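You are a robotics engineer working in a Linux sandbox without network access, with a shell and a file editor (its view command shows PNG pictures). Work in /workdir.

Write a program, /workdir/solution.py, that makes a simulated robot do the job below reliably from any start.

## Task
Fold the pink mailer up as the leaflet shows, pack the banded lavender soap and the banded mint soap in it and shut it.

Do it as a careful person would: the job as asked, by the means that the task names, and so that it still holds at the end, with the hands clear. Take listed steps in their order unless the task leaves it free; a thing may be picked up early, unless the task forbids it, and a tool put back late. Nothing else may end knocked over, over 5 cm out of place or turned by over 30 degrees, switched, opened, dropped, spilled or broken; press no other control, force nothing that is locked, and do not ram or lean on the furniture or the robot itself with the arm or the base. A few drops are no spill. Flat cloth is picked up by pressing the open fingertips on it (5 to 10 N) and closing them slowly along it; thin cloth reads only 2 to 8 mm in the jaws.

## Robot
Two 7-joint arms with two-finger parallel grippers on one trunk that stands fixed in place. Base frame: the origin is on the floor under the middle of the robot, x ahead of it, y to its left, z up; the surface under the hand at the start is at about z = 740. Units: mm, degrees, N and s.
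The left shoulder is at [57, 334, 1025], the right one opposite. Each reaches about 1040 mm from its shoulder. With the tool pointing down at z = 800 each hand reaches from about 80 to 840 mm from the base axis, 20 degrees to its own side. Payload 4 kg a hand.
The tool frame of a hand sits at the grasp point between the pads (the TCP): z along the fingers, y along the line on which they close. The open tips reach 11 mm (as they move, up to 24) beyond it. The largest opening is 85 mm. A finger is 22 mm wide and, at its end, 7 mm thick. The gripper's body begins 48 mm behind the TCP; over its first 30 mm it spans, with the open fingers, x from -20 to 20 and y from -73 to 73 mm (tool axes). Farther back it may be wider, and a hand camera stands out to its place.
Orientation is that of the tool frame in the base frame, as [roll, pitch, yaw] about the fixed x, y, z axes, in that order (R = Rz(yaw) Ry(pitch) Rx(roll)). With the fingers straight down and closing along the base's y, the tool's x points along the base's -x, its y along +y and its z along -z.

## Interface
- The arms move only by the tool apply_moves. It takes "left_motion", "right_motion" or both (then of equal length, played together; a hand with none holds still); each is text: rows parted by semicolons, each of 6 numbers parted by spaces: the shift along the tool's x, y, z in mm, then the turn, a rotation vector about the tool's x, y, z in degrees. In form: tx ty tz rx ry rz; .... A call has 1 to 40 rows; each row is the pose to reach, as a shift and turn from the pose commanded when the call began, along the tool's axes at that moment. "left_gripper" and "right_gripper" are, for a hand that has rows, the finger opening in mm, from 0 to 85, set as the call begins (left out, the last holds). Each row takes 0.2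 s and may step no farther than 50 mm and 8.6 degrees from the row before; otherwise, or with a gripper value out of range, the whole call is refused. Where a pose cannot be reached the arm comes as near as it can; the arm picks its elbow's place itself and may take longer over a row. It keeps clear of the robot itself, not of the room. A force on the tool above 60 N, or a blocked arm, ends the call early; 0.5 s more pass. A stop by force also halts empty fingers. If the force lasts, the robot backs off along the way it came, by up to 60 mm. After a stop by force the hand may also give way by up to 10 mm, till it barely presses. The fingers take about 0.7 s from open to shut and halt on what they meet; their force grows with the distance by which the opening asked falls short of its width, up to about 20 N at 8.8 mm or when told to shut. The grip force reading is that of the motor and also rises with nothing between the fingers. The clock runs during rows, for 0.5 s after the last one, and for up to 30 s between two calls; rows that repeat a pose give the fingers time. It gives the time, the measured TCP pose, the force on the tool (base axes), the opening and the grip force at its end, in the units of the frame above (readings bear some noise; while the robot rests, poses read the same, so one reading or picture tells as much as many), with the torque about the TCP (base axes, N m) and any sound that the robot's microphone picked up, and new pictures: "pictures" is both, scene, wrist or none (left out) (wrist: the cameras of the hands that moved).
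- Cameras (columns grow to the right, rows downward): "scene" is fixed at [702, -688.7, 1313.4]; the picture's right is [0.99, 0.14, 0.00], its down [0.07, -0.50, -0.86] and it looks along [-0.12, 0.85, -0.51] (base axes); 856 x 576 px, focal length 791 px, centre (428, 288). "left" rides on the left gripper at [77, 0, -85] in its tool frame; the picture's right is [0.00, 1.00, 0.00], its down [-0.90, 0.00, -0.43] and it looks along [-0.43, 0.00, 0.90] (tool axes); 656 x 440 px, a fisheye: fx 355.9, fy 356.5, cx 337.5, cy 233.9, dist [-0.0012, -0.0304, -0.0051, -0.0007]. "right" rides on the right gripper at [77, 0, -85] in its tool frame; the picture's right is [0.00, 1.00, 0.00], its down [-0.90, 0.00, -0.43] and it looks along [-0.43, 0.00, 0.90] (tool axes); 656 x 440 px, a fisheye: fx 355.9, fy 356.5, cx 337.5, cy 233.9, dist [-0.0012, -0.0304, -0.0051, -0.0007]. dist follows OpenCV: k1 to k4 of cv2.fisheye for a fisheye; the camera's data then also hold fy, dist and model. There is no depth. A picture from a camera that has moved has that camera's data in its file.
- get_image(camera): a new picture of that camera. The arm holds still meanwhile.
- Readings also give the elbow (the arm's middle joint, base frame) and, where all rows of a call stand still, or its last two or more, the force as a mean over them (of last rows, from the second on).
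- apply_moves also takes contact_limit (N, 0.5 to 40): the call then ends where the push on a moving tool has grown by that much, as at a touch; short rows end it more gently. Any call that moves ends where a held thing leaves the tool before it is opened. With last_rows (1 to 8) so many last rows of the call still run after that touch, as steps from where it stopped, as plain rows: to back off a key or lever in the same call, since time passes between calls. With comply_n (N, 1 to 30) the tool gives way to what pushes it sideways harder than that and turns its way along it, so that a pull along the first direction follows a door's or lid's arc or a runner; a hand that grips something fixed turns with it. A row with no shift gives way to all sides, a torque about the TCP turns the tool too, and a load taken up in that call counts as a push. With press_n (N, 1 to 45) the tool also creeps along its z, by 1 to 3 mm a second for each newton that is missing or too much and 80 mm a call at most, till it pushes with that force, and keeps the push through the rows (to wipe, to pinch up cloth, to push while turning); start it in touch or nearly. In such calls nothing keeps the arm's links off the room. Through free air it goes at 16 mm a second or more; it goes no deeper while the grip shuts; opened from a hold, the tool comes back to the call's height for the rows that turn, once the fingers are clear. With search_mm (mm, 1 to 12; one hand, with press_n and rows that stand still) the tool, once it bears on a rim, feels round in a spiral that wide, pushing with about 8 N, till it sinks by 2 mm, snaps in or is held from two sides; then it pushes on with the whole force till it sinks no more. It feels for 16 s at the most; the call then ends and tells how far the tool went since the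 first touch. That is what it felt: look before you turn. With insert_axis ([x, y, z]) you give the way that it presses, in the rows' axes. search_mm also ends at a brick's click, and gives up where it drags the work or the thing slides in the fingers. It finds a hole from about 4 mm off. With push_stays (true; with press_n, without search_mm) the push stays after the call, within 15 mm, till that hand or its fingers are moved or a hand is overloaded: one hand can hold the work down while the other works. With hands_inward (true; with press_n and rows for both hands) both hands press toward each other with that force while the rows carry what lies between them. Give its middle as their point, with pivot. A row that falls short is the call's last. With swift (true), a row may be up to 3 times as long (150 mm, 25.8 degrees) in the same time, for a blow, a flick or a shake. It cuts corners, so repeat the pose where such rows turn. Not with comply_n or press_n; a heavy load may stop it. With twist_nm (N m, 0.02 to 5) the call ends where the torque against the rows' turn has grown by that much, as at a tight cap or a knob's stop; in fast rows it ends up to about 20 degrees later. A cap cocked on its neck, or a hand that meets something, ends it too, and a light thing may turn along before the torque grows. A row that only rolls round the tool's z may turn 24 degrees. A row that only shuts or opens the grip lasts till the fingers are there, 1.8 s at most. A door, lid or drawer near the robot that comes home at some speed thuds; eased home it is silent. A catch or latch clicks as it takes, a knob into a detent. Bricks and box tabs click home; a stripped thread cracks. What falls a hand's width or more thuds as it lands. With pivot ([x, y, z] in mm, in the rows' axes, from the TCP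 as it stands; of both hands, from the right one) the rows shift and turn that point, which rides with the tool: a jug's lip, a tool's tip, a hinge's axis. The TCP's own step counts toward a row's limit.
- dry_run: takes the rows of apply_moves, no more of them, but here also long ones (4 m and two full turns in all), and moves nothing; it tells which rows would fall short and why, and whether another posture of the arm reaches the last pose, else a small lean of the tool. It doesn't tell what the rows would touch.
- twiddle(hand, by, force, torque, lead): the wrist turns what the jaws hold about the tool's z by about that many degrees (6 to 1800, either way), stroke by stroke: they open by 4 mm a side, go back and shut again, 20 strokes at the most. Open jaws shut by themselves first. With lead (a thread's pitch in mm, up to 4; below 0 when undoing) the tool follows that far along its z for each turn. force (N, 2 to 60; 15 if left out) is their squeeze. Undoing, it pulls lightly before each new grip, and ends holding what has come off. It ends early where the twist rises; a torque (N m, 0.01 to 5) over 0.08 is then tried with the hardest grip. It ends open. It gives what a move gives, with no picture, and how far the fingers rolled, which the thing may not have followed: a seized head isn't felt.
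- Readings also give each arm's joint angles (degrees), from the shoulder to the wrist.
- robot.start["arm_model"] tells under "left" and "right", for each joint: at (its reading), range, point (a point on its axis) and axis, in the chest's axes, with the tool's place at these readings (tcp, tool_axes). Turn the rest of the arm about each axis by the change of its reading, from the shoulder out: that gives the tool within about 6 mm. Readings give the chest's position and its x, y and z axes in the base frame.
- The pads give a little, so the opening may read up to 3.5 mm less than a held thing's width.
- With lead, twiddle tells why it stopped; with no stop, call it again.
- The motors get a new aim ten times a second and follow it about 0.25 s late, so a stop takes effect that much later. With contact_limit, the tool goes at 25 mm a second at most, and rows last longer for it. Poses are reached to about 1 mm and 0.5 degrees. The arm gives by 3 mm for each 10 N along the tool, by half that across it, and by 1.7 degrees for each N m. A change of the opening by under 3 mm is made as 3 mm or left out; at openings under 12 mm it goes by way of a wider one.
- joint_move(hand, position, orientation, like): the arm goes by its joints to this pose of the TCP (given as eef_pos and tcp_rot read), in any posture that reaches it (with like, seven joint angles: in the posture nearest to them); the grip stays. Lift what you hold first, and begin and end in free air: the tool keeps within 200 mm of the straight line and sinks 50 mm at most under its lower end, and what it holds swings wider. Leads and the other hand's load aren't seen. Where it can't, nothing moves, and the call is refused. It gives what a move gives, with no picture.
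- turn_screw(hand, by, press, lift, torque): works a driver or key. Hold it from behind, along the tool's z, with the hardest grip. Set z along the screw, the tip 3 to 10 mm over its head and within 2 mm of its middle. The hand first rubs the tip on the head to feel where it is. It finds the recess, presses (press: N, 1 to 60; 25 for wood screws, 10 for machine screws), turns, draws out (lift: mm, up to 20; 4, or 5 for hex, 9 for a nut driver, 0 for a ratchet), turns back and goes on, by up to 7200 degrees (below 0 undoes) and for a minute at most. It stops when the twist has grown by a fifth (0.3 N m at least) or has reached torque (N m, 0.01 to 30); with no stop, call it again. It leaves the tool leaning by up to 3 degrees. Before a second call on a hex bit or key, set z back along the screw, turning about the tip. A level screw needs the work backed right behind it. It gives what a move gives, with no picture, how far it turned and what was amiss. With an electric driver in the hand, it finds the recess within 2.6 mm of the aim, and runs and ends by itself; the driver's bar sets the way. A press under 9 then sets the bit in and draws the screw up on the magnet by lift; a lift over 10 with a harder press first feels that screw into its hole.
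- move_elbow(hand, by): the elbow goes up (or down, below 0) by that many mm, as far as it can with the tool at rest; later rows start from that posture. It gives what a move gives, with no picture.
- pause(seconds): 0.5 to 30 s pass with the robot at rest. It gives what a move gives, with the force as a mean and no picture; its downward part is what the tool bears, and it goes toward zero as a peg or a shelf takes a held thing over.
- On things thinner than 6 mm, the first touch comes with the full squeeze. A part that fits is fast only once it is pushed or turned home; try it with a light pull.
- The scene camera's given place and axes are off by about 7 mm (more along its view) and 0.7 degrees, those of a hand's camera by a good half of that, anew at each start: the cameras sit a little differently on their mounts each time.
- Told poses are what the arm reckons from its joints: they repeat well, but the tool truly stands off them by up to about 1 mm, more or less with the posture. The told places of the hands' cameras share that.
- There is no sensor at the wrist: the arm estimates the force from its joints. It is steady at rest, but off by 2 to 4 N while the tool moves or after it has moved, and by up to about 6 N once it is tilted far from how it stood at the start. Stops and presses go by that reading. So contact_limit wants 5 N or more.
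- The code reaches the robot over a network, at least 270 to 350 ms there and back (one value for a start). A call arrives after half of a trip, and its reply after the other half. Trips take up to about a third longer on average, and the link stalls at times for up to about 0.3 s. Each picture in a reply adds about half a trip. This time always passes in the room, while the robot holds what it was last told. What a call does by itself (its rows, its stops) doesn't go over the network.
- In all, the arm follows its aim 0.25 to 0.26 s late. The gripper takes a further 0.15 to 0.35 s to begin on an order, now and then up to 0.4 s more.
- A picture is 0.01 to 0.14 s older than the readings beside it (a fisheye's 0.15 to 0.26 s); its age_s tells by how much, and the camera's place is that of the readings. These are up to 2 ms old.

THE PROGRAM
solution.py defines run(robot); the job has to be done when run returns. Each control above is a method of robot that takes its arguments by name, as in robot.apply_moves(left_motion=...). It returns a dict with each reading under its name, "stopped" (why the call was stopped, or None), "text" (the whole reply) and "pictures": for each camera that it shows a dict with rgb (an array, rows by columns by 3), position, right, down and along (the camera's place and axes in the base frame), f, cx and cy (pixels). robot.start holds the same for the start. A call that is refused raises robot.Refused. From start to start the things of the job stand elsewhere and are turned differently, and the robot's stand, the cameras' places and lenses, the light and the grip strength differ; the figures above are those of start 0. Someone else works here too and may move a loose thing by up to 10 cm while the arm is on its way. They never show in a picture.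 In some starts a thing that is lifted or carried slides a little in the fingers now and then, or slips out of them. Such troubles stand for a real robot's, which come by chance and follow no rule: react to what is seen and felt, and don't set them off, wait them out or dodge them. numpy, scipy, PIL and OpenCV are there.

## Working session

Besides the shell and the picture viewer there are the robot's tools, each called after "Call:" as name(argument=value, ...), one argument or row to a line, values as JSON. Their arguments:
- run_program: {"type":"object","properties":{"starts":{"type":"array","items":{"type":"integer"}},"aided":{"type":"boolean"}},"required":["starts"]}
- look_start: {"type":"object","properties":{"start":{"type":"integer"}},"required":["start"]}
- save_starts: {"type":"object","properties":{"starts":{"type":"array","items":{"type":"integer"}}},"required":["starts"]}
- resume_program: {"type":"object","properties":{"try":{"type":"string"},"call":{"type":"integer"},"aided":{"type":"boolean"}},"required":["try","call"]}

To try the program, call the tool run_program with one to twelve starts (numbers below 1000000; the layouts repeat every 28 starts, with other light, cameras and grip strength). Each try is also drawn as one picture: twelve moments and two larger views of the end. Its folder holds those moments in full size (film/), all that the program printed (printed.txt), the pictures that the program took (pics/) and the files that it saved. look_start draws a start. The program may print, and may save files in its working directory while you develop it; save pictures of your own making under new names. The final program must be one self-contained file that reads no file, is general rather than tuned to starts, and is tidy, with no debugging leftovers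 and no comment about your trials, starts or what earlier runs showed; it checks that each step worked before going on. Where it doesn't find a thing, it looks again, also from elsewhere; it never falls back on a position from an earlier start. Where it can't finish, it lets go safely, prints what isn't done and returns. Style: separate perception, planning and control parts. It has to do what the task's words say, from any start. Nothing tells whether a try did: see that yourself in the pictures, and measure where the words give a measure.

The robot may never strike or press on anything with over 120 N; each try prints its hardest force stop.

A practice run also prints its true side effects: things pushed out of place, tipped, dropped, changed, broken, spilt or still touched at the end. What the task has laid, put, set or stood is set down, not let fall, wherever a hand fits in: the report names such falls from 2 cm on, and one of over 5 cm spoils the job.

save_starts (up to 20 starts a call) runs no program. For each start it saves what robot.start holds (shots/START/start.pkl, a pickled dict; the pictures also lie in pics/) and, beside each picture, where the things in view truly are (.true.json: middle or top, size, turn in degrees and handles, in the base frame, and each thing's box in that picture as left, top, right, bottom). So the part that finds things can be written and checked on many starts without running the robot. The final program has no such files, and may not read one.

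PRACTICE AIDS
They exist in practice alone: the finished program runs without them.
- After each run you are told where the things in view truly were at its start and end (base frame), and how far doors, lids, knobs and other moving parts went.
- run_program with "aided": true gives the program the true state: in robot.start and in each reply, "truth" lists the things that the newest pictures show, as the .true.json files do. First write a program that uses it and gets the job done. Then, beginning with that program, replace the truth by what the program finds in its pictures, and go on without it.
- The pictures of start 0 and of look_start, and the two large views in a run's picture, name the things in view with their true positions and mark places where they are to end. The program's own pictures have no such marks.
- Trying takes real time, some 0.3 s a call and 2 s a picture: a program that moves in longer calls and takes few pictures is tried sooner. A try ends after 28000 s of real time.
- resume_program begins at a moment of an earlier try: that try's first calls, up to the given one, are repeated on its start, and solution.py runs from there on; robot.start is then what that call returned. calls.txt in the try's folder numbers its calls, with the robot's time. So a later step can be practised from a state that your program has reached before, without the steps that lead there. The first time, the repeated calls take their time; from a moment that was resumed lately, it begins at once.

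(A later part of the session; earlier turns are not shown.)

```bash
cd /workdir && cat dev/tr.py | head -60; cat dev/log.py; ls runs/071_start323 runs/071_start323/film; grep -n "Trouble" runs/071_start323/printed.txt runs/071_start332/printed.txt
```

```text
"""true place and angles at each hand picture of a run: tr.py RUN [from]"""
import sys,pickle,glob,numpy as np
pics,_=pickle.load(open(glob.glob('/workdir/runs/%s*/log.pkl'%sys.argv[1])[0],'rb')); T={}; last=None
files=sorted(f.split('/')[-1] for f in glob.glob('/workdir/runs/%s*/pics/*.png'%sys.argv[1]))[3:]
for (c,p,t),f in zip(pics,files):
    for x in t or []: T[x['name']]=x
    if c=='scene' and 'pink mailer' in T:
        m=T['pink mailer']; s='%4.0f %4.0f %4.0f %5.1f '%(*m['centre'],m['yaw'])+' '.join('%s%.0f'%(''.join(w[0] for w in n.split()[2:]).upper(),x['now']) for n,x in sorted(T.items()) if abs(x.get('now',0))>3)
        if s!=last and int(f[:3])>=int((sys.argv+[0])[2]): print(f[:3],s)
        last=s

# ---- development wrapper
import time, pickle, traceback, zlib, base64
np.set_printoptions(precision=1, suppress=True, linewidth=200)
OFFLINE = False
SHORT = lambda n: ''.join(w[0] for w in n.split()).upper()

class DevJob(Job):
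    VERBOSE = False
    def __init__(self, robot):
        super().__init__(robot)
        self.truth, self.line, self.t0, self.n = {}, [], time.time(), 0
        self.spent = {}
        hands = self.hands; call, picture = hands.call, hands.picture
        def note(o):
            self.n += 1
            for t in o.get('truth') or []: self.truth[t['name']] = t
        def call2(control, **kw):
            t = hands.reading['time_s']
            try: return call(control, **kw)
            finally:
                c = self.spent.setdefault(control, [0, 0]); c[0] += 1; c[1] += round(hands.reading['time_s'] - t)
                note(hands.reading)
                if hands.reading['stopped']: self.say('STOP[%d] %s' % (self.n, hands.reading['stopped'][:70]))
                if hands.reading.get('heard'): self.say('heard:' + hands.reading['heard'])
        def picture2(camera):
            o = robot.get_image(camera=camera); note(o); self.pics.append((camera, o['pictures'][camera], o.get('truth'))); return o['pictures'][camera]
        bear = hands.bear_down
        def bear2(hand, force, idle):
            f0, n0 = hands.force(hand) - idle, self.n
            if OFFLINE: return
            try: bear(hand, force, idle)
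            finally: self.say('H%s>%s/%.0f' % (f0.round().astype(int), (hands.force(hand) - idle).round().astype(int), hands.give(hand)[2]) + 'x%d' % (self.n - n0))
        hands.bear_down = bear2
        hands.call, hands.picture, self.pics = call2, picture2, []
        route = self.planner.route
        def route2(trip):
            r = route(trip)
            if r.score < -8: pickle.dump({**trip.__dict__, 'mailer': (trip.mailer.place, trip.mailer.angles)}, open('%sroute_%03d.pkl' % ('/workdir/tmp/' * OFFLINE, self.n), 'wb'))
            self.last_route[trip.hand] = 'rt%s%.0f(%s)' % (trip.hand[0], r.score, self.why(trip, r)) if r.score < 4 or self.VERBOSE else None
            return r
        self.last_route, self.index = {}, 0
        if 'STATE' in globals(): self.restore(pickle.loads(zlib.decompress(base64.b64decode(STATE))))
        self.planner.route = route2
    def why(self, trip, r):
        P = self.planner; arm = P.arms[trip.hand]; others, joints, now, poses, mailer, other_holds = trip.others, trip.joints, trip.now, trip.poses, trip.mailer, trip.other_holds
        drop, q = r.swings[-1]; course, short = arm.follow(q[None], key_poses([drop] + poses)[None]); balls = arm.balls(course)
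        risen, sh = arm.follow(joints[None], key_poses([now, r.rise])[None]); legs = [risen[0, -1]] + [q for _, q in r.swings]
        sw = min(P.swing_clearance(trip, a, b[None], keep_out(mailer))[0] for a, b in zip(legs, legs[1:]))
        v = dict(j=arm.margin(course).min(), t=trunk_clearance(balls).min() / 2, r=P.room.clearance(balls, RADII).min() / 2 + 5, a=arm_clearance(balls, others, not other_holds).min() / 2 + 5, sw=sw - 15, sh=15 - 3 * short[0], up=15 - 3 * sh[0])
        return ' '.join('%s%.0f' % (k, x + 15 * (k == 'sw')) for k, x in v.items() if x < 12) + ' x%d' % len(r.swings) * (len(r.swings) > 1)
    def travel(self, hand, *a, **k):
        self.last_route[hand] = None
        try: super().travel(hand, *a, **k)
        finally:
            if self.last_route.get(hand): self.say(self.last_route[hand])
    def grasps(self):
        K = self.recipe; return K.pinches + K.presses + [g for s in K.walls + K.lid for g, _ in s.ways]
    def save(self, name):
        R = self.planner.room; self.index += 1
        pickle.dump(dict(index=self.index - 1, n=self.n, cameras={k: c.__dict__ for k, c in self.cameras.items()}, place=self.mailer.place, angles=self.mailer.angles, soaps=self.soaps, packed=self.packed,
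                         heights=R.heights.astype(np.int16), table=np.array(R.table, np.uint8), grasp=None if self.grasp is None else self.grasps().index(self.grasp), grasp_place=self.grasp_place,
                         aim=self.hands.aim, commanded=self.hands.commanded, width=self.hands.width), open('state_%03d.pkl' % self.n, 'wb'))
    def restore(self, s):
        for k, c in self.cameras.items(): c.__dict__.update(s['cameras'][k])
        self.mailer = Mailer(s['place'], s['angles']); self.soaps, self.packed, self.index, self.n = s['soaps'], s['packed'], s['index'], s['n']
        def carve(R, *a): R.heights, R.table = s['heights'].astype(float), s['table']
        old, Room.carve = Room.carve, carve; self.planner.room = Room([0]); Room.carve = old; self.sites = Sites(self.planner)
        self.grasp, self.grasp_place = None if s['grasp'] is None else self.grasps()[s['grasp']], s['grasp_place']
        if s['aim']: self.hands.aim, self.hands.commanded, self.hands.width = s['aim'], s['commanded'], s['width']
    def tasks(self): return list(super().tasks())[self.index:]
    def say(self, text): self.line.append(text)
    def flush(self):
        if self.line: print(' '.join(self.line), flush=True); self.line = []
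    def true_mailer(self):
        t = self.truth.get('pink mailer')
        if t is None: return None
        return Mailer((*t['centre'][:2], t['yaw']), [self.truth.get('pink mailer ' + n.replace('wing', 'lid wing'), {}).get('now', 0) for n in Mailer.NAMES])
    def errors(self):
        t = self.true_mailer()
        if t is None: return ''
        d = place_of(inverse(t.frame) @ self.mailer.frame)
        return 'e(%.1f %.1f %.1f)' % tuple(d) + ''.join(' %s%.0f/%.0f' % (SHORT(n), a, b) for n, a, b in zip(Mailer.NAMES, self.mailer.angles, t.angles) if abs(a - b) > 7)
    def look(self, hand, camera=-90, crease=None, variants=({},)):
        try: view = super().look(hand, camera, crease, variants)
        finally: self.say('L%d%s' % (self.n, hand[0]) + (' %s=%.0f' % (SHORT(crease), self.mailer[crease]) if crease else '') + ' ' + self.errors())
        return view
    def survey(self):
        super().survey(); self.say('%s %s' % (self.mailer.place, self.errors()))
        for n, p in self.soaps.items():
            t = self.truth.get('banded %s soap' % n)
            self.say('%s %s' % (n[0], p.round()) + (' e%s' % np.r_[p[:2] - t['centre'][:2], wrap(p[2] + 90 - t['yaw'], 180)] if t else ''))
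    def slide(self, grasp, path):
        self.say('slide%s%s %s>%s' % ('P' * (grasp in self.recipe.presses), grasp.hand[0], self.mailer.place.round(), path[-1].round())); super().slide(grasp, path)
    def pick_up(self, name, grips, halves=()):
        pick = super().pick_up(name, grips, halves)
        self.say('pick %s %s t%d s%d sc%.0f w%.0f' % (name[0], pick.hand[0], pick.grip.tilt, pick.grip.size, pick.score, self.hands.opening(pick.hand))); return pick
    def perform(self, stroke, *a, **k):
        self.say(('G' if isinstance(stroke, Grasp) else 'S') + '%d%s' % (self.n, stroke.hand[0])); super().perform(stroke, *a, **k)
    def persist(self, name, task):
        def task2(again):
            self.say('[%d %.0fs] %s:' % (self.n, self.hands.reading['time_s'], name.replace('folding the ', '')))
            if not again and not OFFLINE: self.save(name)
            try: task(again=again)
            finally: self.flush()
        return super().persist(name, task2)

def run(robot):
    job = DevJob(robot)
    try: experiment(job) if 'experiment' in globals() else job.run()
    except Exception: job.flush(); print(traceback.format_exc()[-1200:])
    t = job.true_mailer()
    if t is not None: print(' '.join('%s%.0f' % (SHORT(n), a) for n, a in zip(Mailer.NAMES[1:], t.angles[1:])))
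    print('calls', job.n, 'sim %.0f real %.0f' % (job.hands.reading['time_s'], time.time() - job.t0), job.spent)
    if not OFFLINE:
        pickle.dump(([(c, {k: v for k, v in p.items() if k != 'rgb'}, t) for c, p, t in job.pics], {k: c.__dict__ for k, c in job.cameras.items()}), open('log.pkl', 'wb'))

def show(J, tag, names='BW L LW LOW LWT LIW LFE LBE', hand=None):
    t = J.true_mailer(); a = dict(zip(map(SHORT, Mailer.NAMES), t.angles)); r = J.hands.reading
    print(tag, ' '.join('%s%.0f' % (n, a[n]) for n in names.split()), *([] if hand is None else ['w%.1f' % J.hands.opening(hand), 'give', J.mailer.frame[:3, :3].T @ J.hands.give(hand)]), *J.line, flush=True); J.line = []
def stepwise(J, stroke, names, tag=''):
    F = J.mailer.frame; J.travel(stroke.hand, [F @ p for p in poses_of(stroke.moves)])
    for i, m in enumerate(stroke.moves):
        J.hands.play(stroke.hand, [m], F); show(J, '%s%d' % (tag, i), names, stroke.hand)
def watch(J, tag, names, n=4, dt=3):
    out = []
    for i in range(n):
        t = J.true_mailer(); a = dict(zip(map(SHORT, Mailer.NAMES), t.angles)); out.append('/'.join('%.1f' % a[n] for n in names.split())); J.hands.call('pause', seconds=dt)
    print(tag, names, *out, flush=True)
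def go(J, hand, moves, names, tag):
    s = Stroke(hand, moves); F = J.mailer.frame; H = J.hands; J.travel(hand, [F @ p for p in poses_of(s.moves)])
    for i, m in enumerate(s.moves):
        H.play(hand, [m], F); J.say('F%s' % (F[:3, :3].T @ H.reading[hand + '_force']).round()); show(J, '%s%d' % (tag, i), names, hand)
runs/071_start323:
calls.txt
film
film.png
log.pkl
pics
printed.txt
solution.py
state_000.pkl
state_018.pkl
state_034.pkl
state_054.pkl
state_116.pkl
state_155.pkl

runs/071_start323/film:
00_0s.png
01_34s.png
02_71s.png
03_92s.png
04_113s.png
05_160s.png
06_201s.png
07_249s.png
08_296s.png
09_353s.png
10_416s.png
11_433s.png
runs/071_start323/printed.txt:5:Trouble in folding the back wall: stopped in row 6 (left hand): the force on the tool passed its limit at 60 N (the readings are from after the stop); the commanded pose is now the measured one
runs/071_start323/printed.txt:8:Trouble in folding the back wall: the left jaws stopped at 0 mm
runs/071_start323/printed.txt:10:Trouble in folding the back wall: the mailer doesn't look as it should
runs/071_start323/printed.txt:12:Trouble in folding the back wall: the mailer doesn't look as it should
runs/071_start323/printed.txt:14:Trouble in folding the back wall: the mailer doesn't look as it should
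runs/071_start332/printed.txt:5:Trouble in folding the back wall: the left arm has no free way
runs/071_start332/printed.txt:7:Trouble in folding the back wall: stopped in row 7 (left hand): the force on the tool passed its limit at 60 N (the readings are from after the stop); the commanded pose is now the measured one
runs/071_start332/printed.txt:9:Trouble in folding the back wall: stopped in row 7 (left hand): the force on the tool passed its limit at 60 N (the readings are from after the stop); the commanded pose is now the measured one
runs/071_start332/printed.txt:18:Trouble in folding the left outer wall: it stands at 47 degrees
runs/071_start332/printed.txt:20:Trouble in folding the left outer wall: it stands at 49 degrees
runs/071_start332/printed.txt:22:Trouble in folding the left outer wall: it stands at 50 degrees
runs/071_start332/printed.txt:24:Trouble in folding the left outer wall: it stands at 50 degrees
```

```bash
cd /workdir && cat runs/071_start323/printed.txt | cut -c1-700; echo; python dev/tr.py 071_start323; echo; cat runs/071_start332/printed.txt | cut -c1-700; python dev/tr.py 071_start332
```

```text
[0 0s] finding the things: [572.1   6.8 -47.4] e(0.2 -0.0 -0.4) l [513. 308.  84.] e[ 0.8 -0.9  2. ] m [839.  35.  18.] e[1.6 1.5 0. ]
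[18 49s] front wall: G18r H[-6 -4 14]>[-3 -3 28]/22x1 L25l e(-0.1 0.8 -0.3) S25l L34l FW=39 e(0.5 0.4 0.1)
[34 92s] front wall: G36l H[-5  2 17]>[-2  1 25]/14x2 L45r e(0.6 1.1 0.1) S45r L54r FW=80 e(0.9 0.4 0.3)
[54 145s] back wall: G55l L65r e(0.7 0.9 0.2) FW82/90 slidel [576.   9. -47.]>[ 520.  -30. -100.] L70r e(0.2 0.9 0.2) G72l H[-7  6 27]>[-3  1 41]/27x3 L81r e(0.4 1.0 0.2) S81r STOP[86] stopped in row 6 (left hand): the force on the tool passed its limit a
Trouble in folding the back wall: stopped in row 6 (left hand): the force on the tool passed its limit at 60 N (the readings are from after the stop); the commanded pose is now the measured one
[89 236s] back wall: L94l BW=0 e(0.2 0.4 0.5) G94l H[-7  7 28]>[-2  2 42]/27x3 L105r e(-0.1 0.8 0.4) S105r rtr3(j5 r10) L116r BW=25 e(0.8 0.9 -0.3)
[116 306s] back wall: G117l
Trouble in folding the back wall: the left jaws stopped at 0 mm
[123 322s] back wall: L135l BW=25 e(-11.8 -64.4 7.7) FW80/65
Trouble in folding the back wall: the mailer doesn't look as it should
[135 363s] back wall: L145l BW=25 e(-11.8 -64.4 7.7) FW80/65
Trouble in folding the back wall: the mailer doesn't look as it should
[145 394s] back wall: L155l BW=25 e(-11.8 -64.4 7.7) FW80/65
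Trouble in folding the back wall: the mailer doesn't look as it should
[155 426s] taking the hands away:
Not done: folding the back wall, folding the right back ear, folding the right front ear, folding the left back ear, folding the left front ear, folding the left outer wall, folding the right outer wall, packing the lavender soap, packing the mint soap, folding the tuck flap, folding the right wing, folding the left wing, folding the lid
FW65 BW22 L0 TF0 LOW0 LWT-0 LIW-0 LFE-6 LBE1 LW0 ROW0 RWT-0 RIW-0 RFE-6 RBE0 RW0
calls 156 sim 433 real 890 {'apply_moves': [102, 380], 'joint_move': [8, 52], 'pause': [1, 3]}

024  572    7  741 -47.0 
046  573    9  741 -48.0 FW40
061  572    7  741 -48.0 FW40
072  575    9  741 -47.0 FW81 LFE-6 RFE-6
086  575    9  742 -47.0 FW90 LFE-6 RFE-6
092  520  -27  742 -100.0 FW90 LFE-6 RFE-6
104  520  -27  741 -100.0 FW81 LFE-6 RFE-6
119  521  -27  741 -99.0 FW81 LFE-6 RFE-6
132  521  -28  741 -99.0 FW81 LFE-6 RFE-6
144  522  -27  741 -97.0 BW24 FW81 LFE-6 RFE-6
158  582  -56  763 -105.0 BW24 FW65 LFE-6 RFE-6
161  582  -56  763 -105.0 BW22 FW65 LFE-6 RFE-6

[0 0s] finding the things: [674.3  11.1 102.9] e(-0.0 -0.4 -0.1) l [ 564.  242. -231.] e[-0.6  1.   0.6] m [ 898.   29. -253.] e[1.  0.5 1.1]
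[18 50s] front wall: G18r H[-4 -2 11]>[-2 -1 11]/8x1 L25l e(0.1 -0.3 0.0) slidePr [675.  11. 103.]>[625. -64.  48.] L31r e(-0.6 1.5 -0.2) G31l H[-1  4 11]>[-1  3 12]/9x1 L39r e(-0.9 0.6 -0.3) slidePl [636. -53.  68.]>[ 577. -105.   10.] L45l e(-0.0 0.8 0.1) G45l H[-3  1 14]>[-2  0 29]/24x2 L53r e(-1.1 1.2 0.0) S53r L62r FW=40 e(-1.2 1.2 0.0)
[62 183s] front wall: G63l H[-2  2 14]>[-3  3 23]/16x1 L70r e(-1.5 2.0 0.0) S70r L79r FW=81 e(-1.3 1.6 -0.9)
[79 216s] back wall: G80l rtl-26(j-98 sw22 sh9)
Trouble in folding the back wall: the left arm has no free way
[83 227s] back wall: L88l BW=-1 e(0.1 0.5 0.2) G88l rtl-23(j-96 sw22 sh9) rtr-1(j1) L96r e(-1.0 1.2 -0.3) slidel [ 600. -108.   31.]>[544. -90. -16.] L101r e(-1.6 0.7 -0.4) G104r L113l e(0.3 0.8 -0.6) slider [544. -89. -17.]>[ 520.  -30. -100.] L118l e(-1.1 0.9 -0.8) G121l H[-7  6 28]>[-2  1 40]/27x3 L132r e(-0.0 -0.2 -0.4) S132r STOP[137] stopped in row 7 (left hand): the force on the tool passed its limit a
Trouble in folding the back wall: stopped in row 7 (left hand): the force on the tool passed its limit at 60 N (the readings are from after the stop); the commanded pose is now the measured one
[140 380s] back wall: L145l BW=-1 e(-0.6 0.2 -0.2) G145l L155r e(-0.3 -0.5 -0.7) FW80/90 slidel [521. -29. -98.]>[480.   0. -90.] L160r e(-0.1 -0.1 -0.6) G162l H[-7  8 35]>[-3  3 40]/22x2 L170r e(-0.1 0.4 -0.5) S170r STOP[175] stopped in row 7 (left hand): the force on the tool passed its limit a
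Trouble in folding the back wall: stopped in row 7 (left hand): the force on the tool passed its limit at 60 N (the readings are from after the stop); the commanded pose is now the measured one
[178 470s] back wall: L183l BW=-1 e(-0.8 0.2 -0.6) G183l H[-7  6 33]>[-2  2 39]/21x2 L193r e(-0.0 0.1 -0.8) S193r L204r BW=24 e(-0.0 -0.3 -0.4)
[204 536s] back wall: G205l H[-3  1 26]>[-2  1 28]/13x1 L213r e(0.3 0.4 -0.5) S213r L222r BW=99 e(0.9 -0.2 -0.6)
[222 596s] right back ear: STOP[223] stopped in row 3 (left hand): the held thing left the tool; the comman G224l L233r e(1.1 0.4 -0.1) S233r L244r RBE=83 e(0.9 0.7 -0.9)
[244 661s] right front ear: S244r L254r RFE=82 e(1.5 -1.4 -0.7)
[254 697s] left back ear: G257r L267l e(-1.7 1.0 0.0) S267l L278l LBE=83 e(-1.8 0.8 -0.2)
[278 773s] left front ear: S278l L288l LFE=80 e(0.5 -0.8 -0.5)
[288 809s] back wall: S288l L298l BW=92 e(-1.9 0.1 -0.2)
[298 840s] left outer wall: S298l STOP[304] stopped in row 10 (left hand): the held thing left the tool; the comma L316l LOW=47 e(-2.0 -0.1 -0.6) LWT55/34 LIW47/67
Trouble in folding the left outer wall: it stands at 47 degrees
[318 889s] left outer wall: L321l LOW=47 e(-1.6 0.8 -0.6) LWT56/34 LIW47/67 LFE89/82 G321l L332r e(0.8 -1.3 -0.5) LWT52/33 LIW46/66 slidel [481.  -1. -87.]>[520.   0. -90.] L337r e(0.5 -1.4 0.1) LOW40/49 LWT51/33 LIW48/66 G341r L351l e(-1.8 -0.3 0.1) LWT52/33 LIW48/66 S351l L367l LOW=49 e(-1.5 0.5 -0.6) LWT52/33 LIW48/69 LW-0/9
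Trouble in folding the left outer wall: it stands at 49 degrees
[369 1032s] left outer wall: L372l LOW=49 e(-1.3 0.6 0.0) LWT50/33 LIW51/69 LFE90/82 LW-0/9 G372r L380l e(-2.2 0.1 -0.4) LWT51/33 LIW52/69 LW-0/9 S380l L396l LOW=50 e(-1.9 0.1 0.1) LWT51/33 LIW48/70 LW-0/9
Trouble in folding the left outer wall: it stands at 50 degrees
[398 1096s] left outer wall: L401l LOW=50 e(-2.1 -0.3 0.1) LWT51/33 LIW51/70 LFE90/82 LW-0/9 G401r L409l e(-1.6 0.4 -0.3) LWT50/33 LIW54/70 LW-0/9 S409l L425l LOW=50 e(-1.8 -0.3 -0.7) LWT52/33 LIW48/71 LW-0/9
Trouble in folding the left outer wall: it stands at 50 degrees
[425 1156s] taking the hands away:
Not done: folding the left outer wall, folding the right outer wall, packing the lavender soap, packing the mint soap, folding the tuck flap, folding the right wing, folding the left wing, folding the lid
FW81 BW88 L1 TF1 LOW51 LWT33 LIW71 LFE82 LBE86 LW9 ROW0 RWT0 RIW-0 RFE84 RBE86 RW0
calls 429 sim 1171 real 3322 {'apply_moves': [290, 844], 'joint_move': [42, 291], 'pause': [6, 42]}
024  674   11  741 103.0 
033  675   11  741 103.0 
040  637  -52  742  68.0 
050  637  -52  741  68.0 
057  602 -110  742  31.0 
067  603 -111  741  31.0 
078  603 -111  741  31.0 FW40
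097  603 -111  741  32.0 FW81 LFE-6 RFE-6
107  602 -110  742  31.0 FW81 LFE-6 RFE-6
116  601 -109  741  31.0 FW90 LFE-6 RFE-6
122  544  -91  742 -16.0 FW90 LFE-6 RFE-6
135  543  -90  741 -16.0 FW90 LFE-6 RFE-6
141  522  -31  742 -99.0 FW89 LFE-6 RFE-6
156  521  -31  741 -100.0 FW81 LFE-6 RFE-6
170  521  -29  742 -97.0 FW81 LFE-6 RFE-6
181  521  -29  741 -97.0 FW90 LFE-6 RFE-6
186  481   -1  741 -90.0 FW90 LFE-6 RFE-6
196  480    0  741 -90.0 FW81 LFE-6 RFE-6
210  482    0  741 -88.0 FW81 LFE-6 RFE-6
233  483    0  741 -87.0 BW24 FW80 LFE-6 RFE-6
242  482    1  742 -87.0 BW23 FW80 LFE-6 RFE-6
252  482    1  742 -87.0 BW99 FW64 LBE-42 LFE-6 RBE-42 RFE-6
263  481    1  741 -88.0 BW96 FW90 LBE-42 LFE-6 RBE-42 RFE-6
275  481    1  742 -87.0 BW88 FW90 LBE-42 LFE-6 RBE86 RFE-6
286  482    1  741 -87.0 BW88 FW90 LBE-42 LFE-6 RBE86 RFE84
299  480    0  741 -88.0 BW87 FW90 LBE-42 LFE-6 RBE86 RFE84
311  481    0  741 -88.0 BW87 FW90 LBE86 LFE-6 RBE86 RFE84
321  482    0  741 -88.0 BW87 FW90 LBE86 LFE82 RBE86 RFE84
331  482    0  741 -88.0 BW92 FW90 LBE86 LFE82 RBE86 RFE84
350  481   -1  741 -87.0 BW80 FW90 LBE86 LFE86 LIW67 LOW50 RBE86 RFE84
355  480   -1  741 -87.0 BW80 FW81 LBE86 LFE82 LIW67 LOW50 RBE86 RFE84
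366  482    0  741 -87.0 BW80 FW90 LBE86 LFE86 LIW66 LLW6 LOW49 RBE86 RFE84
371  520   -2  741 -90.0 BW81 FW90 LBE86 LFE86 LIW66 LLW6 LOW49 RBE86 RFE84
385  519   -1  741 -90.0 BW81 FW90 LBE86 LFE86 LIW66 LLW6 LOW48 RBE86 RFE84
401  518    1  741 -89.0 BW88 FW90 LBE86 LFE86 LIW69 LLW6 LOW51 RBE86 RFE84
406  518    0  741 -90.0 BW88 FW81 LBE86 LFE82 LIW69 LLW6 LOW51 RBE86 RFE84
414  519   -1  741 -90.0 BW88 FW90 LBE86 LFE86 LIW69 LLW6 LOW50 RBE86 RFE84
430  519    1  741 -90.0 BW88 FW90 LBE86 LFE86 LIW70 LLW6 LOW51 RBE86 RFE84
435  519    0  741 -90.0 BW88 FW81 LBE86 LFE82 LIW70 LLW6 LOW51 RBE86 RFE84
443  518    0  741 -90.0 BW88 FW90 LBE86 LFE86 LIW70 LLW6 LOW50 RBE86 RFE84
459  519    2  741 -89.0 BW88 FW90 LBE86 LFE86 LIW71 LLW6 LOW51 RBE86 RFE84
```

View /workdir/runs/071_start323/film.png

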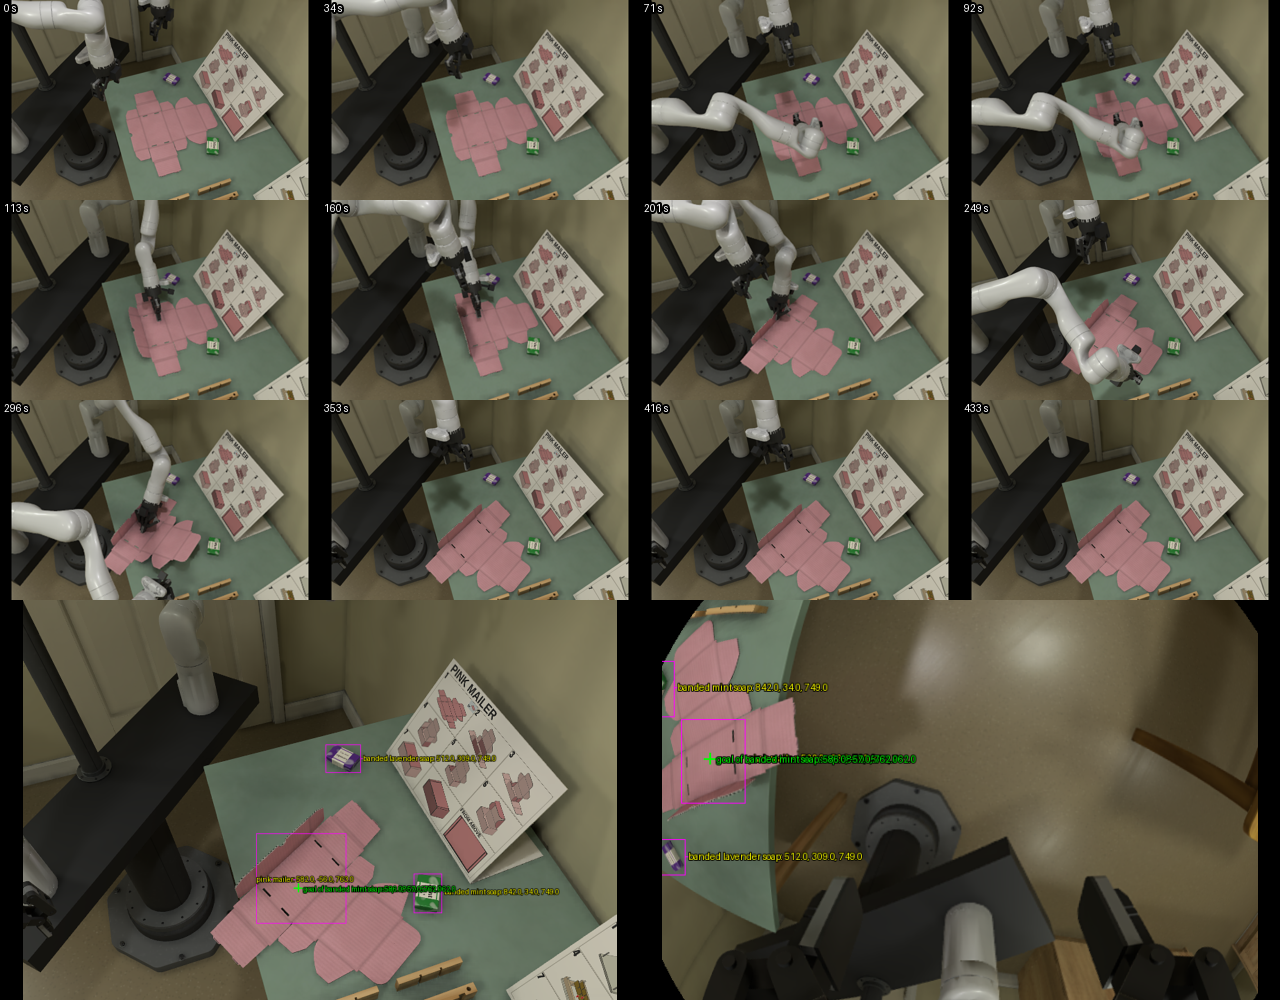

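```bash
cd /workdir && sed -n '78,118p' runs/071_start323/calls.txt | cut -c1-220; echo; sed -n '130,140p;168,178p;190,202p' runs/071_start332/calls.txt | cut -c1-220
```

```text
78 215.5 s apply_moves
79 216.9 s apply_moves
80 217.2 s get_image
81 217.9 s get_image
82 222.8 s joint_move
83 224.5 s apply_moves
84 226.8 s apply_moves
85 228.7 s apply_moves
86 230.8 s apply_moves
87 232.6 s apply_moves
88 234.3 s apply_moves
89 235.8 s apply_moves
90 244.8 s apply_moves
91 246.1 s apply_moves
92 248.1 s apply_moves
93 248.5 s get_image
94 249.1 s get_image
95 259.6 s apply_moves
96 261.6 s apply_moves
97 263.4 s apply_moves
98 266.0 s apply_moves
99 267.5 s apply_moves
100 269.0 s apply_moves
101 270.5 s apply_moves
102 275.2 s joint_move
103 277.2 s apply_moves
104 277.6 s get_image
105 278.1 s get_image
106 283.5 s joint_move
107 285.2 s apply_moves
108 287.5 s apply_moves
109 289.5 s apply_moves
110 292.0 s apply_moves
111 296.2 s apply_moves
112 298.3 s apply_moves
113 303.6 s joint_move
114 306.2 s apply_moves
115 306.6 s get_image
116 307.2 s get_image
117 310.5 s apply_moves
118 312.4 s apply_moves

130 360.1 s apply_moves
131 360.4 s get_image
132 360.9 s get_image
133 366.7 s joint_move
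134 368.5 s apply_moves
135 370.7 s apply_moves
136 372.5 s apply_moves
137 374.8 s apply_moves
138 377.4 s apply_moves
139 379.0 s apply_moves
140 380.4 s apply_moves
168 450.9 s apply_moves
169 451.2 s get_image
170 451.7 s get_image
171 456.6 s joint_move
172 458.4 s apply_moves
173 460.7 s apply_moves
174 462.6 s apply_moves
175 464.9 s apply_moves
176 466.7 s apply_moves
177 468.3 s apply_moves
178 469.9 s apply_moves
190 506.4 s joint_move
191 508.2 s apply_moves
192 508.6 s get_image
193 509.1 s get_image
194 514.2 s joint_move
195 515.9 s apply_moves
196 518.1 s apply_moves
197 520.0 s apply_moves
198 522.4 s apply_moves
199 526.6 s apply_moves
200 528.6 s apply_moves
201 534.1 s joint_move
202 536.1 s apply_moves
```

```bash
cd /workdir && cat src/20_see.py
```

```text
# ====================================================================================== perception


class Camera:
    """What has been learnt about a camera: the table's colour in it, and how it sits off its told place."""

    def __init__(self, name):
        self.cast = None
        self.error = np.zeros(6)
        self.doubt = np.repeat((8.0, 0.8) if name == 'scene' else (4.0, 0.4), 3)


class View:
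    """A picture, with its colours told apart by how they differ from the table's."""

    def __init__(self, picture, camera):
        self.camera = camera
        self.told = pose(picture['position'], np.array([picture[axis] for axis in ('right', 'down', 'along')]).T)
        self.focal = np.array([picture['f'], picture.get('fy', picture['f'])])
        self.centre = np.array([picture['cx'], picture['cy']]) - 0.5
        self.lens = np.r_[1, picture['dist']] if picture.get('model') == 'fisheye' else None
        rgb = cv2.GaussianBlur(picture['rgb'].astype(np.float32), (0, 0), 0.8)
        chroma = np.log((rgb[..., ::2] + 4) / (rgb[..., 1:2] + 4))
        self.grey, lit = rgb.mean(-1), rgb.max(-1) > 22
        if camera.cast is None:
            camera.cast = self.table_colour(chroma[rgb[..., 1] > 45])
        red, blue = np.moveaxis(chroma - camera.cast.astype(np.float32), -1, 0)
        self.pinkness = np.minimum.reduce([red, 0.73 * (red + blue), 0.3 + red - blue + red.clip(0) / 3]) * lit - 0.26
        self.table = (abs(red + 0.05) < 0.13) & (abs(blue + 0.03) < 0.13) & lit
        self.backdrop = self.table | (blue < -0.08) & lit
        self.vote = (self.pinkness > 0).astype(np.float32) - self.table
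        self.soaps = {'lavender': (blue > 0.45) & (blue > red + 0.05) & lit, 'mint': (red < -0.25) & (blue < 0) & lit}

    @staticmethod
    def table_colour(chroma):
        """The least red of the colours that fill much of the picture."""
        bins = np.arange(-0.8, 0.8, 0.02)
        shares = ndimage.uniform_filter(np.histogram2d(*chroma.T, bins=bins)[0], 5) * 25 / len(chroma)
        peaks = np.argwhere((shares == ndimage.maximum_filter(shares, 5)) & (shares >= min(0.05, shares.max())))
        return np.median(chroma[np.linalg.norm(chroma - bins[peaks[0]] - 0.01, axis=1) < 0.07], axis=0)

    @property
    def frame(self):
        return self.told @ pose(self.camera.error[:3], from_rotvec(self.camera.error[3:]))

    def project(self, points):
        local = apply(inverse(self.frame), points)
        aside = np.hypot(local[..., 0], local[..., 1]) + 1e-9
        angle = np.minimum(np.arctan2(aside, local[..., 2]), 1.4)
        radius = np.tan(angle) if self.lens is None else angle * np.polyval(self.lens[::-1], angle ** 2)
        return self.centre + self.focal * local[..., :2] * (radius / aside)[..., None]

    def on_plane(self, pixels, height):
        """Where the rays through some pixels meet a level plane."""
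        offset = (pixels - self.centre) / self.focal
        radius = np.linalg.norm(offset, axis=-1, keepdims=True) + 1e-9
        angle = np.arctan(radius) if self.lens is None else radius
        for _ in range(0 if self.lens is None else 4):
            angle = radius / np.polyval(self.lens[::-1], angle ** 2)
        frame = self.frame
        rays = np.concatenate([offset / radius * np.sin(angle), np.cos(angle)], -1) @ frame[:3, :3].T
        return frame[:3, 3] + rays * (height - frame[2, 3]) / np.minimum(rays[..., 2:], -0.02)

    @staticmethod
    def sample(image, pixels, smooth=False):
        rows_columns = np.moveaxis(pixels[..., ::-1], -1, 0)
        return ndimage.map_coordinates(image, rows_columns, order=int(smooth), cval=0)

    def inside(self, pixels, border=4):
        return ((pixels > border) & (pixels < np.array(self.table.shape[::-1]) - 1 - border)).all(-1)

    def faces(self, mailer):
        """For each point of the outlines, the face of the card that is turned toward the camera."""
        frames = mailer.frame @ mailer.panel_frames()
        return np.sign(((self.frame[:3, 3] - frames[:, :3, 3]) * frames[:, :3, 2]).sum(1))[EDGE_PANELS]

    def outline(self, mailer, faces, shifts=0):
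        return self.project(apply(mailer.frame, mailer.locate(EDGE_PANELS, EDGE_POINTS + shifts, faces)))

    def silhouette(self, mailer):
        pixels = np.round(self.outline(mailer, self.faces(mailer)) * 8).astype(np.int32)
        mask = np.zeros(self.table.shape, np.uint8)
        for index in range(len(Mailer.NAMES)):
            cv2.fillPoly(mask, [pixels[EDGE_PANELS == index]], 1, shift=3)
        return mask

    def agreement(self, mailer):
        return self.vote[self.silhouette(mailer) > 0].sum()


class EdgeMatch:
    """Pairs the points on the mailer's silhouette with the nearest places where pink gives way to the background."""

    def __init__(self, view, mailer, reach):
        self.view, self.faces = view, view.faces(mailer)
        pixels = view.outline(mailer, self.faces)
        along = view.outline(mailer, self.faces, EDGE_NORMALS[:, ::-1] * (1, -1)) - pixels
        normals = along[:, ::-1] * (1, -1) / (np.linalg.norm(along, axis=1, keepdims=True) + 1e-9)
        normals *= np.sign(((view.outline(mailer, self.faces, EDGE_NORMALS) - pixels) * normals).sum(1))[:, None]
        mask = view.silhouette(mailer)
        bare = view.inside(pixels) & (view.sample(mask, pixels + 2.5 * normals) + view.sample(mask, pixels + 7 * normals) == 0)
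        steps = np.arange(-reach, reach + 1.0)
        lines = pixels[:, None] + normals[:, None] * steps[:, None]
        profile = view.sample(view.pinkness, lines, smooth=True)
        crossing = (profile[:, :-1] > 0) & (profile[:, 1:] <= 0)
        crossing &= view.sample(view.backdrop, lines[:, :-1] + 5 * normals[:, None])
        offsets = steps[:-1] + profile[:, :-1] / np.maximum(profile[:, :-1] - profile[:, 1:], 1e-6)
        offsets = np.where(crossing, offsets, np.inf)
        offsets = offsets[np.arange(len(pixels)), abs(offsets).argmin(1)]
        self.used = bare & np.isfinite(offsets)
        self.normals = normals[self.used]
        self.targets = pixels[self.used] + self.normals * offsets[self.used, None]
        belied = (view.sample(view.table, pixels - 4 * normals) | (view.sample(view.pinkness, pixels + 4 * normals) > 0))
        self.hits, self.misses = (bare & (abs(offsets) < 2)).sum(), (bare & belied).sum()

    def residuals(self, mailer):
        return ((self.view.outline(mailer, self.faces)[self.used] - self.targets) * self.normals).sum(1)


def fit_mailer(views, expected, calibrate=()):
    """Fits place and angles to the edges in some views, and with them the errors of the cameras to calibrate.

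    Gives the mailer, the number of edge points that bear it out and the number that belie it.
    """
    count = len(Mailer.NAMES)
    prior = np.concatenate([expected.place, expected.angles] + [np.zeros(6) for _ in calibrate])
    doubt = np.concatenate([(50, 50, 20), expected.spread()] + [camera.doubt for camera in calibrate])
    values = np.concatenate([prior[:3 + count]] + [camera.error for camera in calibrate])

    def unpack(values):
        for camera, error in zip(calibrate, values[3 + count:].reshape(-1, 6)):
            camera.error = error
        return Mailer(values[:3], values[3:3 + count])

    def residuals(values):
        mailer = unpack(values)
        return np.concatenate([match.residuals(mailer) for match in matches])

    for reach in (20, 16, 12, 8, 5, 4, 3, 3):
        matches = [EdgeMatch(view, unpack(values), reach) for view in views]
        now = residuals(values)
        weights = 0.5 / (1 + (now / (reach / 3)) ** 2)
        jacobian = np.array([(residuals(values + 0.05 * unit) - now) / 0.05 for unit in np.eye(len(values))])
        values = values - np.linalg.solve(jacobian * weights @ jacobian.T + np.diag(doubt ** -2),
                                          jacobian @ (weights * now) + (values - prior) / doubt ** 2)
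    matches = [EdgeMatch(view, unpack(values), 3) for view in views]
    return unpack(values), sum(match.hits for match in matches), sum(match.misses for match in matches)


def search_place(views, mailer, span, turn):
    """The place near the mailer's present one at which its panels best cover what is pink."""
    points = mailer.locate(EDGE_PANELS[::5], (EDGE_POINTS - 5 * EDGE_NORMALS)[::5])
    best = mailer.place
    for span, step, turn, yaw_step in ((span, 20, turn, 10), (20, 5, 10, 2.5)):
        shifts = np.arange(-span, span + 1, step)
        places = best + np.stack(np.meshgrid(shifts, shifts, np.arange(-turn, turn + 0.1, yaw_step)), -1).reshape(-1, 3)
        moved = placed(places, points) + (0, 0, TABLE_Z)
        votes = sum(view.sample(view.vote, view.project(moved)).sum(1) for view in views)
        best = places[votes.argmax()]
    return mailer.at(best)


def search_angle(views, mailer, crease, angles, variants=({},)):
    """The angle of one crease, and the variant of some others, at which the silhouette best covers what is pink.

    In doubt the mailer stays as it is.
    """
    changes = [{name: angle for name, angle in variant.items() if abs(angle - mailer[name]) > 15} for variant in variants]
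    choices = [mailer.bent({**change, crease: angle}) for change in changes for angle in angles]
    votes = [sum(view.agreement(choice) for view in views) - 4 * abs(choice[crease] - mailer[crease]) for choice in choices]
    stays = max(votes) < sum(view.agreement(mailer) for view in views) + 40
    return mailer if stays else choices[np.argmax(votes)]


def find_mailer(views, expected, crease=None, variants=({},)):
    """The mailer as the views show it, or None. It may have been moved, and one crease may have any angle."""
    def guesses():
        for span, turn in ((0, 0), (140, 40), (200, 180)):
            guess = search_place(views, expected, span, turn) if span else expected
            yield guess
            if guess['back wall'] > 15:
                yield search_angle(views, guess, 'back wall', guess['back wall'] + np.arange(-20, 21, 4))

    for guess in guesses():
        mailer, hits, misses = fit_mailer(views, guess)
        other = search_angle(views, mailer, crease, range(0, 125, 6), variants) if crease else mailer
        if other is not mailer:
            guess = guess.bent({name: other[name] for name in (crease, *variants[0])})
            mailer, hits, misses = fit_mailer(views, guess.at(mailer.place))
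        if hits > 50 and misses < hits / 6:
            return Mailer(mailer.place, np.where(abs(guess.angles) > 10, mailer.angles, guess.angles))
    return None


def find_blank(views, calibrate):
    """Searches for the flat blank around the largest pink patches on the table."""
    cells = np.stack(np.meshgrid(np.arange(100, 1200, 8.0), np.arange(-1100, 1100, 8.0), [TABLE_Z + CARD]), -1)[:, :, 0]
    pink = sum(view.sample(view.vote, view.project(cells)) for view in views) > 0
    labels, _ = ndimage.label(ndimage.binary_opening(pink, iterations=2))
    sizes = np.bincount(labels.ravel())[1:]
    for label in np.argsort(-sizes)[:min(3, (sizes > 300).sum())] + 1:
        x, y, _ = cells[labels == label].mean(0)
        blank = search_place(views, Mailer((x, y, 0)), 160, 180)
        blank, hits, misses = fit_mailer(views, blank, calibrate)
        if hits > 150 and misses < hits / 6:
            return blank
    return None


def find_soap(view, name, bottom=TABLE_Z):
    """The frames (y along the bar) at which a bar of soap fits the patches of its colour, the best fitting first."""
    mask = cv2.morphologyEx(view.soaps[name].astype(np.uint8), cv2.MORPH_OPEN, np.ones((2, 2)), anchor=(0, 0))
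    pixels = np.argwhere(mask & view.soaps[name])[:, ::-1].astype(float)
    points = view.on_plane(pixels, bottom + SOAP[2] * 0.7)[:, :2]
    corners = np.array([(x, y, z) for x in (-0.5, 0.5) for y in (-0.5, 0.5) for z in (0, 1)]) * (SOAP[1], SOAP[0], SOAP[2])
    directions = np.c_[cos(np.arange(0, 360, 15)), sin(np.arange(0, 360, 15))].T
    found = []
    while len(points) > 60 and len(found) < 4:
        seeds = points[::len(points) // 30]
        middle = seeds[(np.linalg.norm(points - seeds[:, None], axis=-1) < 45).sum(1).argmax()]
        for radius in (90, 75, 62):
            own = np.linalg.norm(points - middle, axis=1) < radius
            middle = (points[own].min(0) + points[own].max(0)) / 2
        extent = (pixels[own] @ directions).max(0)
        scale = np.linalg.norm(view.frame[:3, 3] - (*middle, bottom)) / view.focal[0]

        def gaps(values):
            seen = view.project(placed(values[None, :3], corners)[0] + (0, 0, bottom))
            return np.r_[((seen @ directions).max(0) - extent) * scale - values[3], values[3] - 1]

        axis = np.linalg.eigh(np.cov(points[own].T) + np.eye(2))[1][:, 1] if own.sum() > 2 else (1, 0)
        fit = least_squares(gaps, (*middle, bearing(axis) - 90, 1), loss='soft_l1', f_scale=1.5)
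        cut_off = not view.inside(pixels[own], 2).all()
        found.append(SoapSighting(fit.x[:3], np.sqrt(np.mean(fit.fun ** 2)) + 5 * cut_off, scale))
        pixels, points = pixels[~own], points[~own]
    return sorted((sighting for sighting in found if sighting.misfit < 3.2), key=lambda sighting: sighting.misfit)


def locate_soap(views, name, room, near=None):
    """The place on the table that most views give for a soap, or None."""
    sightings = [sighting for view in views for sighting in find_soap(view, name)
                 if room.lookup(room.to_edge, sighting.place) > 0
                 and (near is None or np.linalg.norm(sighting.place[:2] - near[:2]) < 200)]

    def doubt(one):
        return one.misfit * one.grain / sum(np.linalg.norm(one.place[:2] - other.place[:2]) < 25 for other in sightings) ** 2

    return min(sightings, key=doubt).place if sightings else None


def soap_in_box(view, name, mailer):
    """Where in the mailer's frame a soap shows inside the box, or None."""
    pixels = np.argwhere(view.soaps[name])[:, ::-1]
    points = apply(inverse(mailer.frame), view.on_plane(pixels, TABLE_Z + CARD + SOAP[2]))[:, :2]
    points = points[(abs(points) < (HALF_WIDTH - 4, HALF_DEPTH + 2)).all(1)]
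    area = len(points) * (np.linalg.norm(view.frame[:3, 3] - mailer.frame[:3, 3]) / view.focal[0]) ** 2
    return np.median(points, axis=0) if area > 350 else None


@dataclass
class SoapSighting:
    place: np.ndarray
    misfit: float  # mm
    grain: float   # mm for each pixel


class Room:
    """The table and what stands on it. A spot is known to be free where a camera sees the table through it."""

    CELL = 10.0
    CORNER = np.array([0.0, -1300.0, TABLE_Z])
    SHAPE = (130, 260, 46)
    TALLEST = 290

    def __init__(self, views=(), mailer=None):
        cells = np.moveaxis(np.indices(self.SHAPE), 0, -1) * self.CELL + self.CORNER
        self.table = self.heights = np.zeros(self.SHAPE[:2])
        if views:
            self.carve(cells[:, :, :int(self.TALLEST / self.CELL)], views, mailer)
        else:
            self.heights = self.TALLEST * (cells[:, :, 0, 0] > 300)
        self.space = ndimage.distance_transform_edt(cells[..., 2] >= TABLE_Z + self.heights[..., None]) * self.CELL
        self.to_things = self.signed_distance(self.heights > 0)
        self.to_edge = self.signed_distance(self.table == 0)

    def carve(self, cells, views, mailer):
        free, ground = np.zeros(cells.shape[:3], bool), np.zeros(cells.shape[:2], bool)
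        for view in views:
            mask = self.flat_ground(view, mailer)
            seen = view.sample(mask, view.project(cells))
            free |= seen
            # The table's side has the colour of its top, so a spot must pass a little lower down as well.
            ground |= seen[:, :, 0] & view.sample(mask, view.project(cells[:, :, 0] - (0, 0, 25)))
        labels, _ = ndimage.label(ndimage.binary_opening(ground, iterations=2))
        ground = np.argwhere(labels == np.bincount(labels[labels > 0]).argmax())[:, ::-1].astype(np.int32)
        self.table = cv2.fillConvexPoly(np.zeros(self.SHAPE[:2], np.uint8), cv2.convexHull(ground), 1)
        corners = cv2.boxPoints(cv2.minAreaRect(ground))
        top = cv2.fillConvexPoly(np.zeros_like(self.table), np.round(corners).astype(np.int32), 1)
        heights = np.where(free.any(2), free.argmax(2) * self.CELL, self.TALLEST)
        self.heights = ndimage.grey_opening(heights * ndimage.binary_erosion(top, iterations=3), size=2)
        spots = cells[:, :, 0, :2]
        self.trim_leaflet(spots, views, mailer.place[:2])
        # A table may well stand against a wall with the long side that is turned away from the robot.
        corners = corners[:, ::-1] * self.CELL + self.CORNER[:2]
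        across = min((corners[1] - corners[0], corners[2] - corners[1]), key=np.linalg.norm)
        across = across / np.linalg.norm(across) * np.sign(across @ corners.mean(0))
        self.heights[spots @ across > (corners @ across).max()] = 1000

    def trim_leaflet(self, spots, views, near):
        """Cuts the nearest tall block back to the leaning board on which the views agree, if there is one."""
        distances = np.where(self.heights >= self.TALLEST, np.linalg.norm(spots - near, axis=-1), np.inf)
        if distances.min() > 700:
            return
        labels, _ = ndimage.label(self.heights > 0)
        block = labels == labels.flat[distances.argmin()]
        corners = cv2.approxPolyDP(cv2.convexHull(spots[block].astype(np.float32)), 14, True)[:, 0]
        sides = [side for side in zip(corners, np.roll(corners, 1, axis=0)) if np.linalg.norm(side[1] - side[0]) > 250]
        if not sides:
            return
        first, last = min(sides, key=lambda side: np.linalg.norm(np.mean(side, axis=0) - near))
        back = (last - first)[::-1] * (1, -1) / np.linalg.norm(last - first)
        back *= np.sign(back @ (first - near))
        foot = np.pad(np.linspace(first, last, 70)[8:-8], ((0, 0), (0, 1))) + (0, 0, TABLE_Z)

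        def agreement(lean):
            face = foot + np.arange(20, 220, 5)[:, None, None] * np.r_[back * sin(lean), cos(lean)]
            prints = []
            for view in views:
                pixels = view.project(face)
                if view.inside(pixels).mean() > 0.8:
                    grey = np.log(view.sample(view.grey, pixels) + 10)
                    detail = np.clip(ndimage.gaussian_filter(grey, 1.5) - ndimage.gaussian_filter(grey, 5), -0.15, 0.15)
                    prints.append(detail.ravel())
            return np.sort(np.triu(np.corrcoef(prints), 1).ravel())[-2:].mean() if len(prints) > 1 else 0

        score, lean = max((agreement(lean), lean) for lean in range(4, 50, 2))
        if score > 0.4:
            face = ((spots - first) @ back + 15) * cos(lean) / sin(lean)
            self.heights[block] = np.clip(face, 20, self.heights)[block]

    @staticmethod
    def flat_ground(view, mailer):
        """The pixels that show the table, the flat blank or a soap."""
        mask = view.table | (view.silhouette(mailer) > 0) & (view.pinkness > 0)
        mask = mask.astype(np.uint8)
        for name in SOAPS:
            for sighting in find_soap(view, name):
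                rim = [(31 * x, 45 * y, z) for x in (-1, 1) for y in (-1, 1) for z in (0, SOAP[2])]
                pixels = view.project(apply(on_table(*sighting.place), rim)).astype(np.int32)
                cv2.fillConvexPoly(mask, cv2.convexHull(pixels), 1)
        blank = cv2.dilate(view.silhouette(mailer), np.ones((9, 9)))
        mask = cv2.morphologyEx(mask, cv2.MORPH_CLOSE, np.ones((3, 3))) | blank & cv2.dilate(mask, np.ones((9, 9)))
        _, labels, stats, _ = cv2.connectedComponentsWithStats(cv2.erode(mask, np.ones((3, 3))), connectivity=4)
        return (labels > 0) & (stats[labels, cv2.CC_STAT_AREA] > 2500)

    def signed_distance(self, mask):
        cells = np.where(mask, 0.5 - ndimage.distance_transform_edt(mask), ndimage.distance_transform_edt(~mask) - 0.5)
        return cells * self.CELL

    def lookup(self, grid, points):
        index = np.round((points[..., :grid.ndim] - self.CORNER[:grid.ndim]) / self.CELL).astype(int)
        return grid[tuple(np.moveaxis(np.clip(index, 0, np.array(grid.shape) - 1), -1, 0))]

    def clearance(self, balls, radii):
        above = np.maximum(0, balls[..., 2] - TABLE_Z - self.CELL * self.SHAPE[2])
        return (self.lookup(self.space, balls) + above - radii).min(-1)
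```

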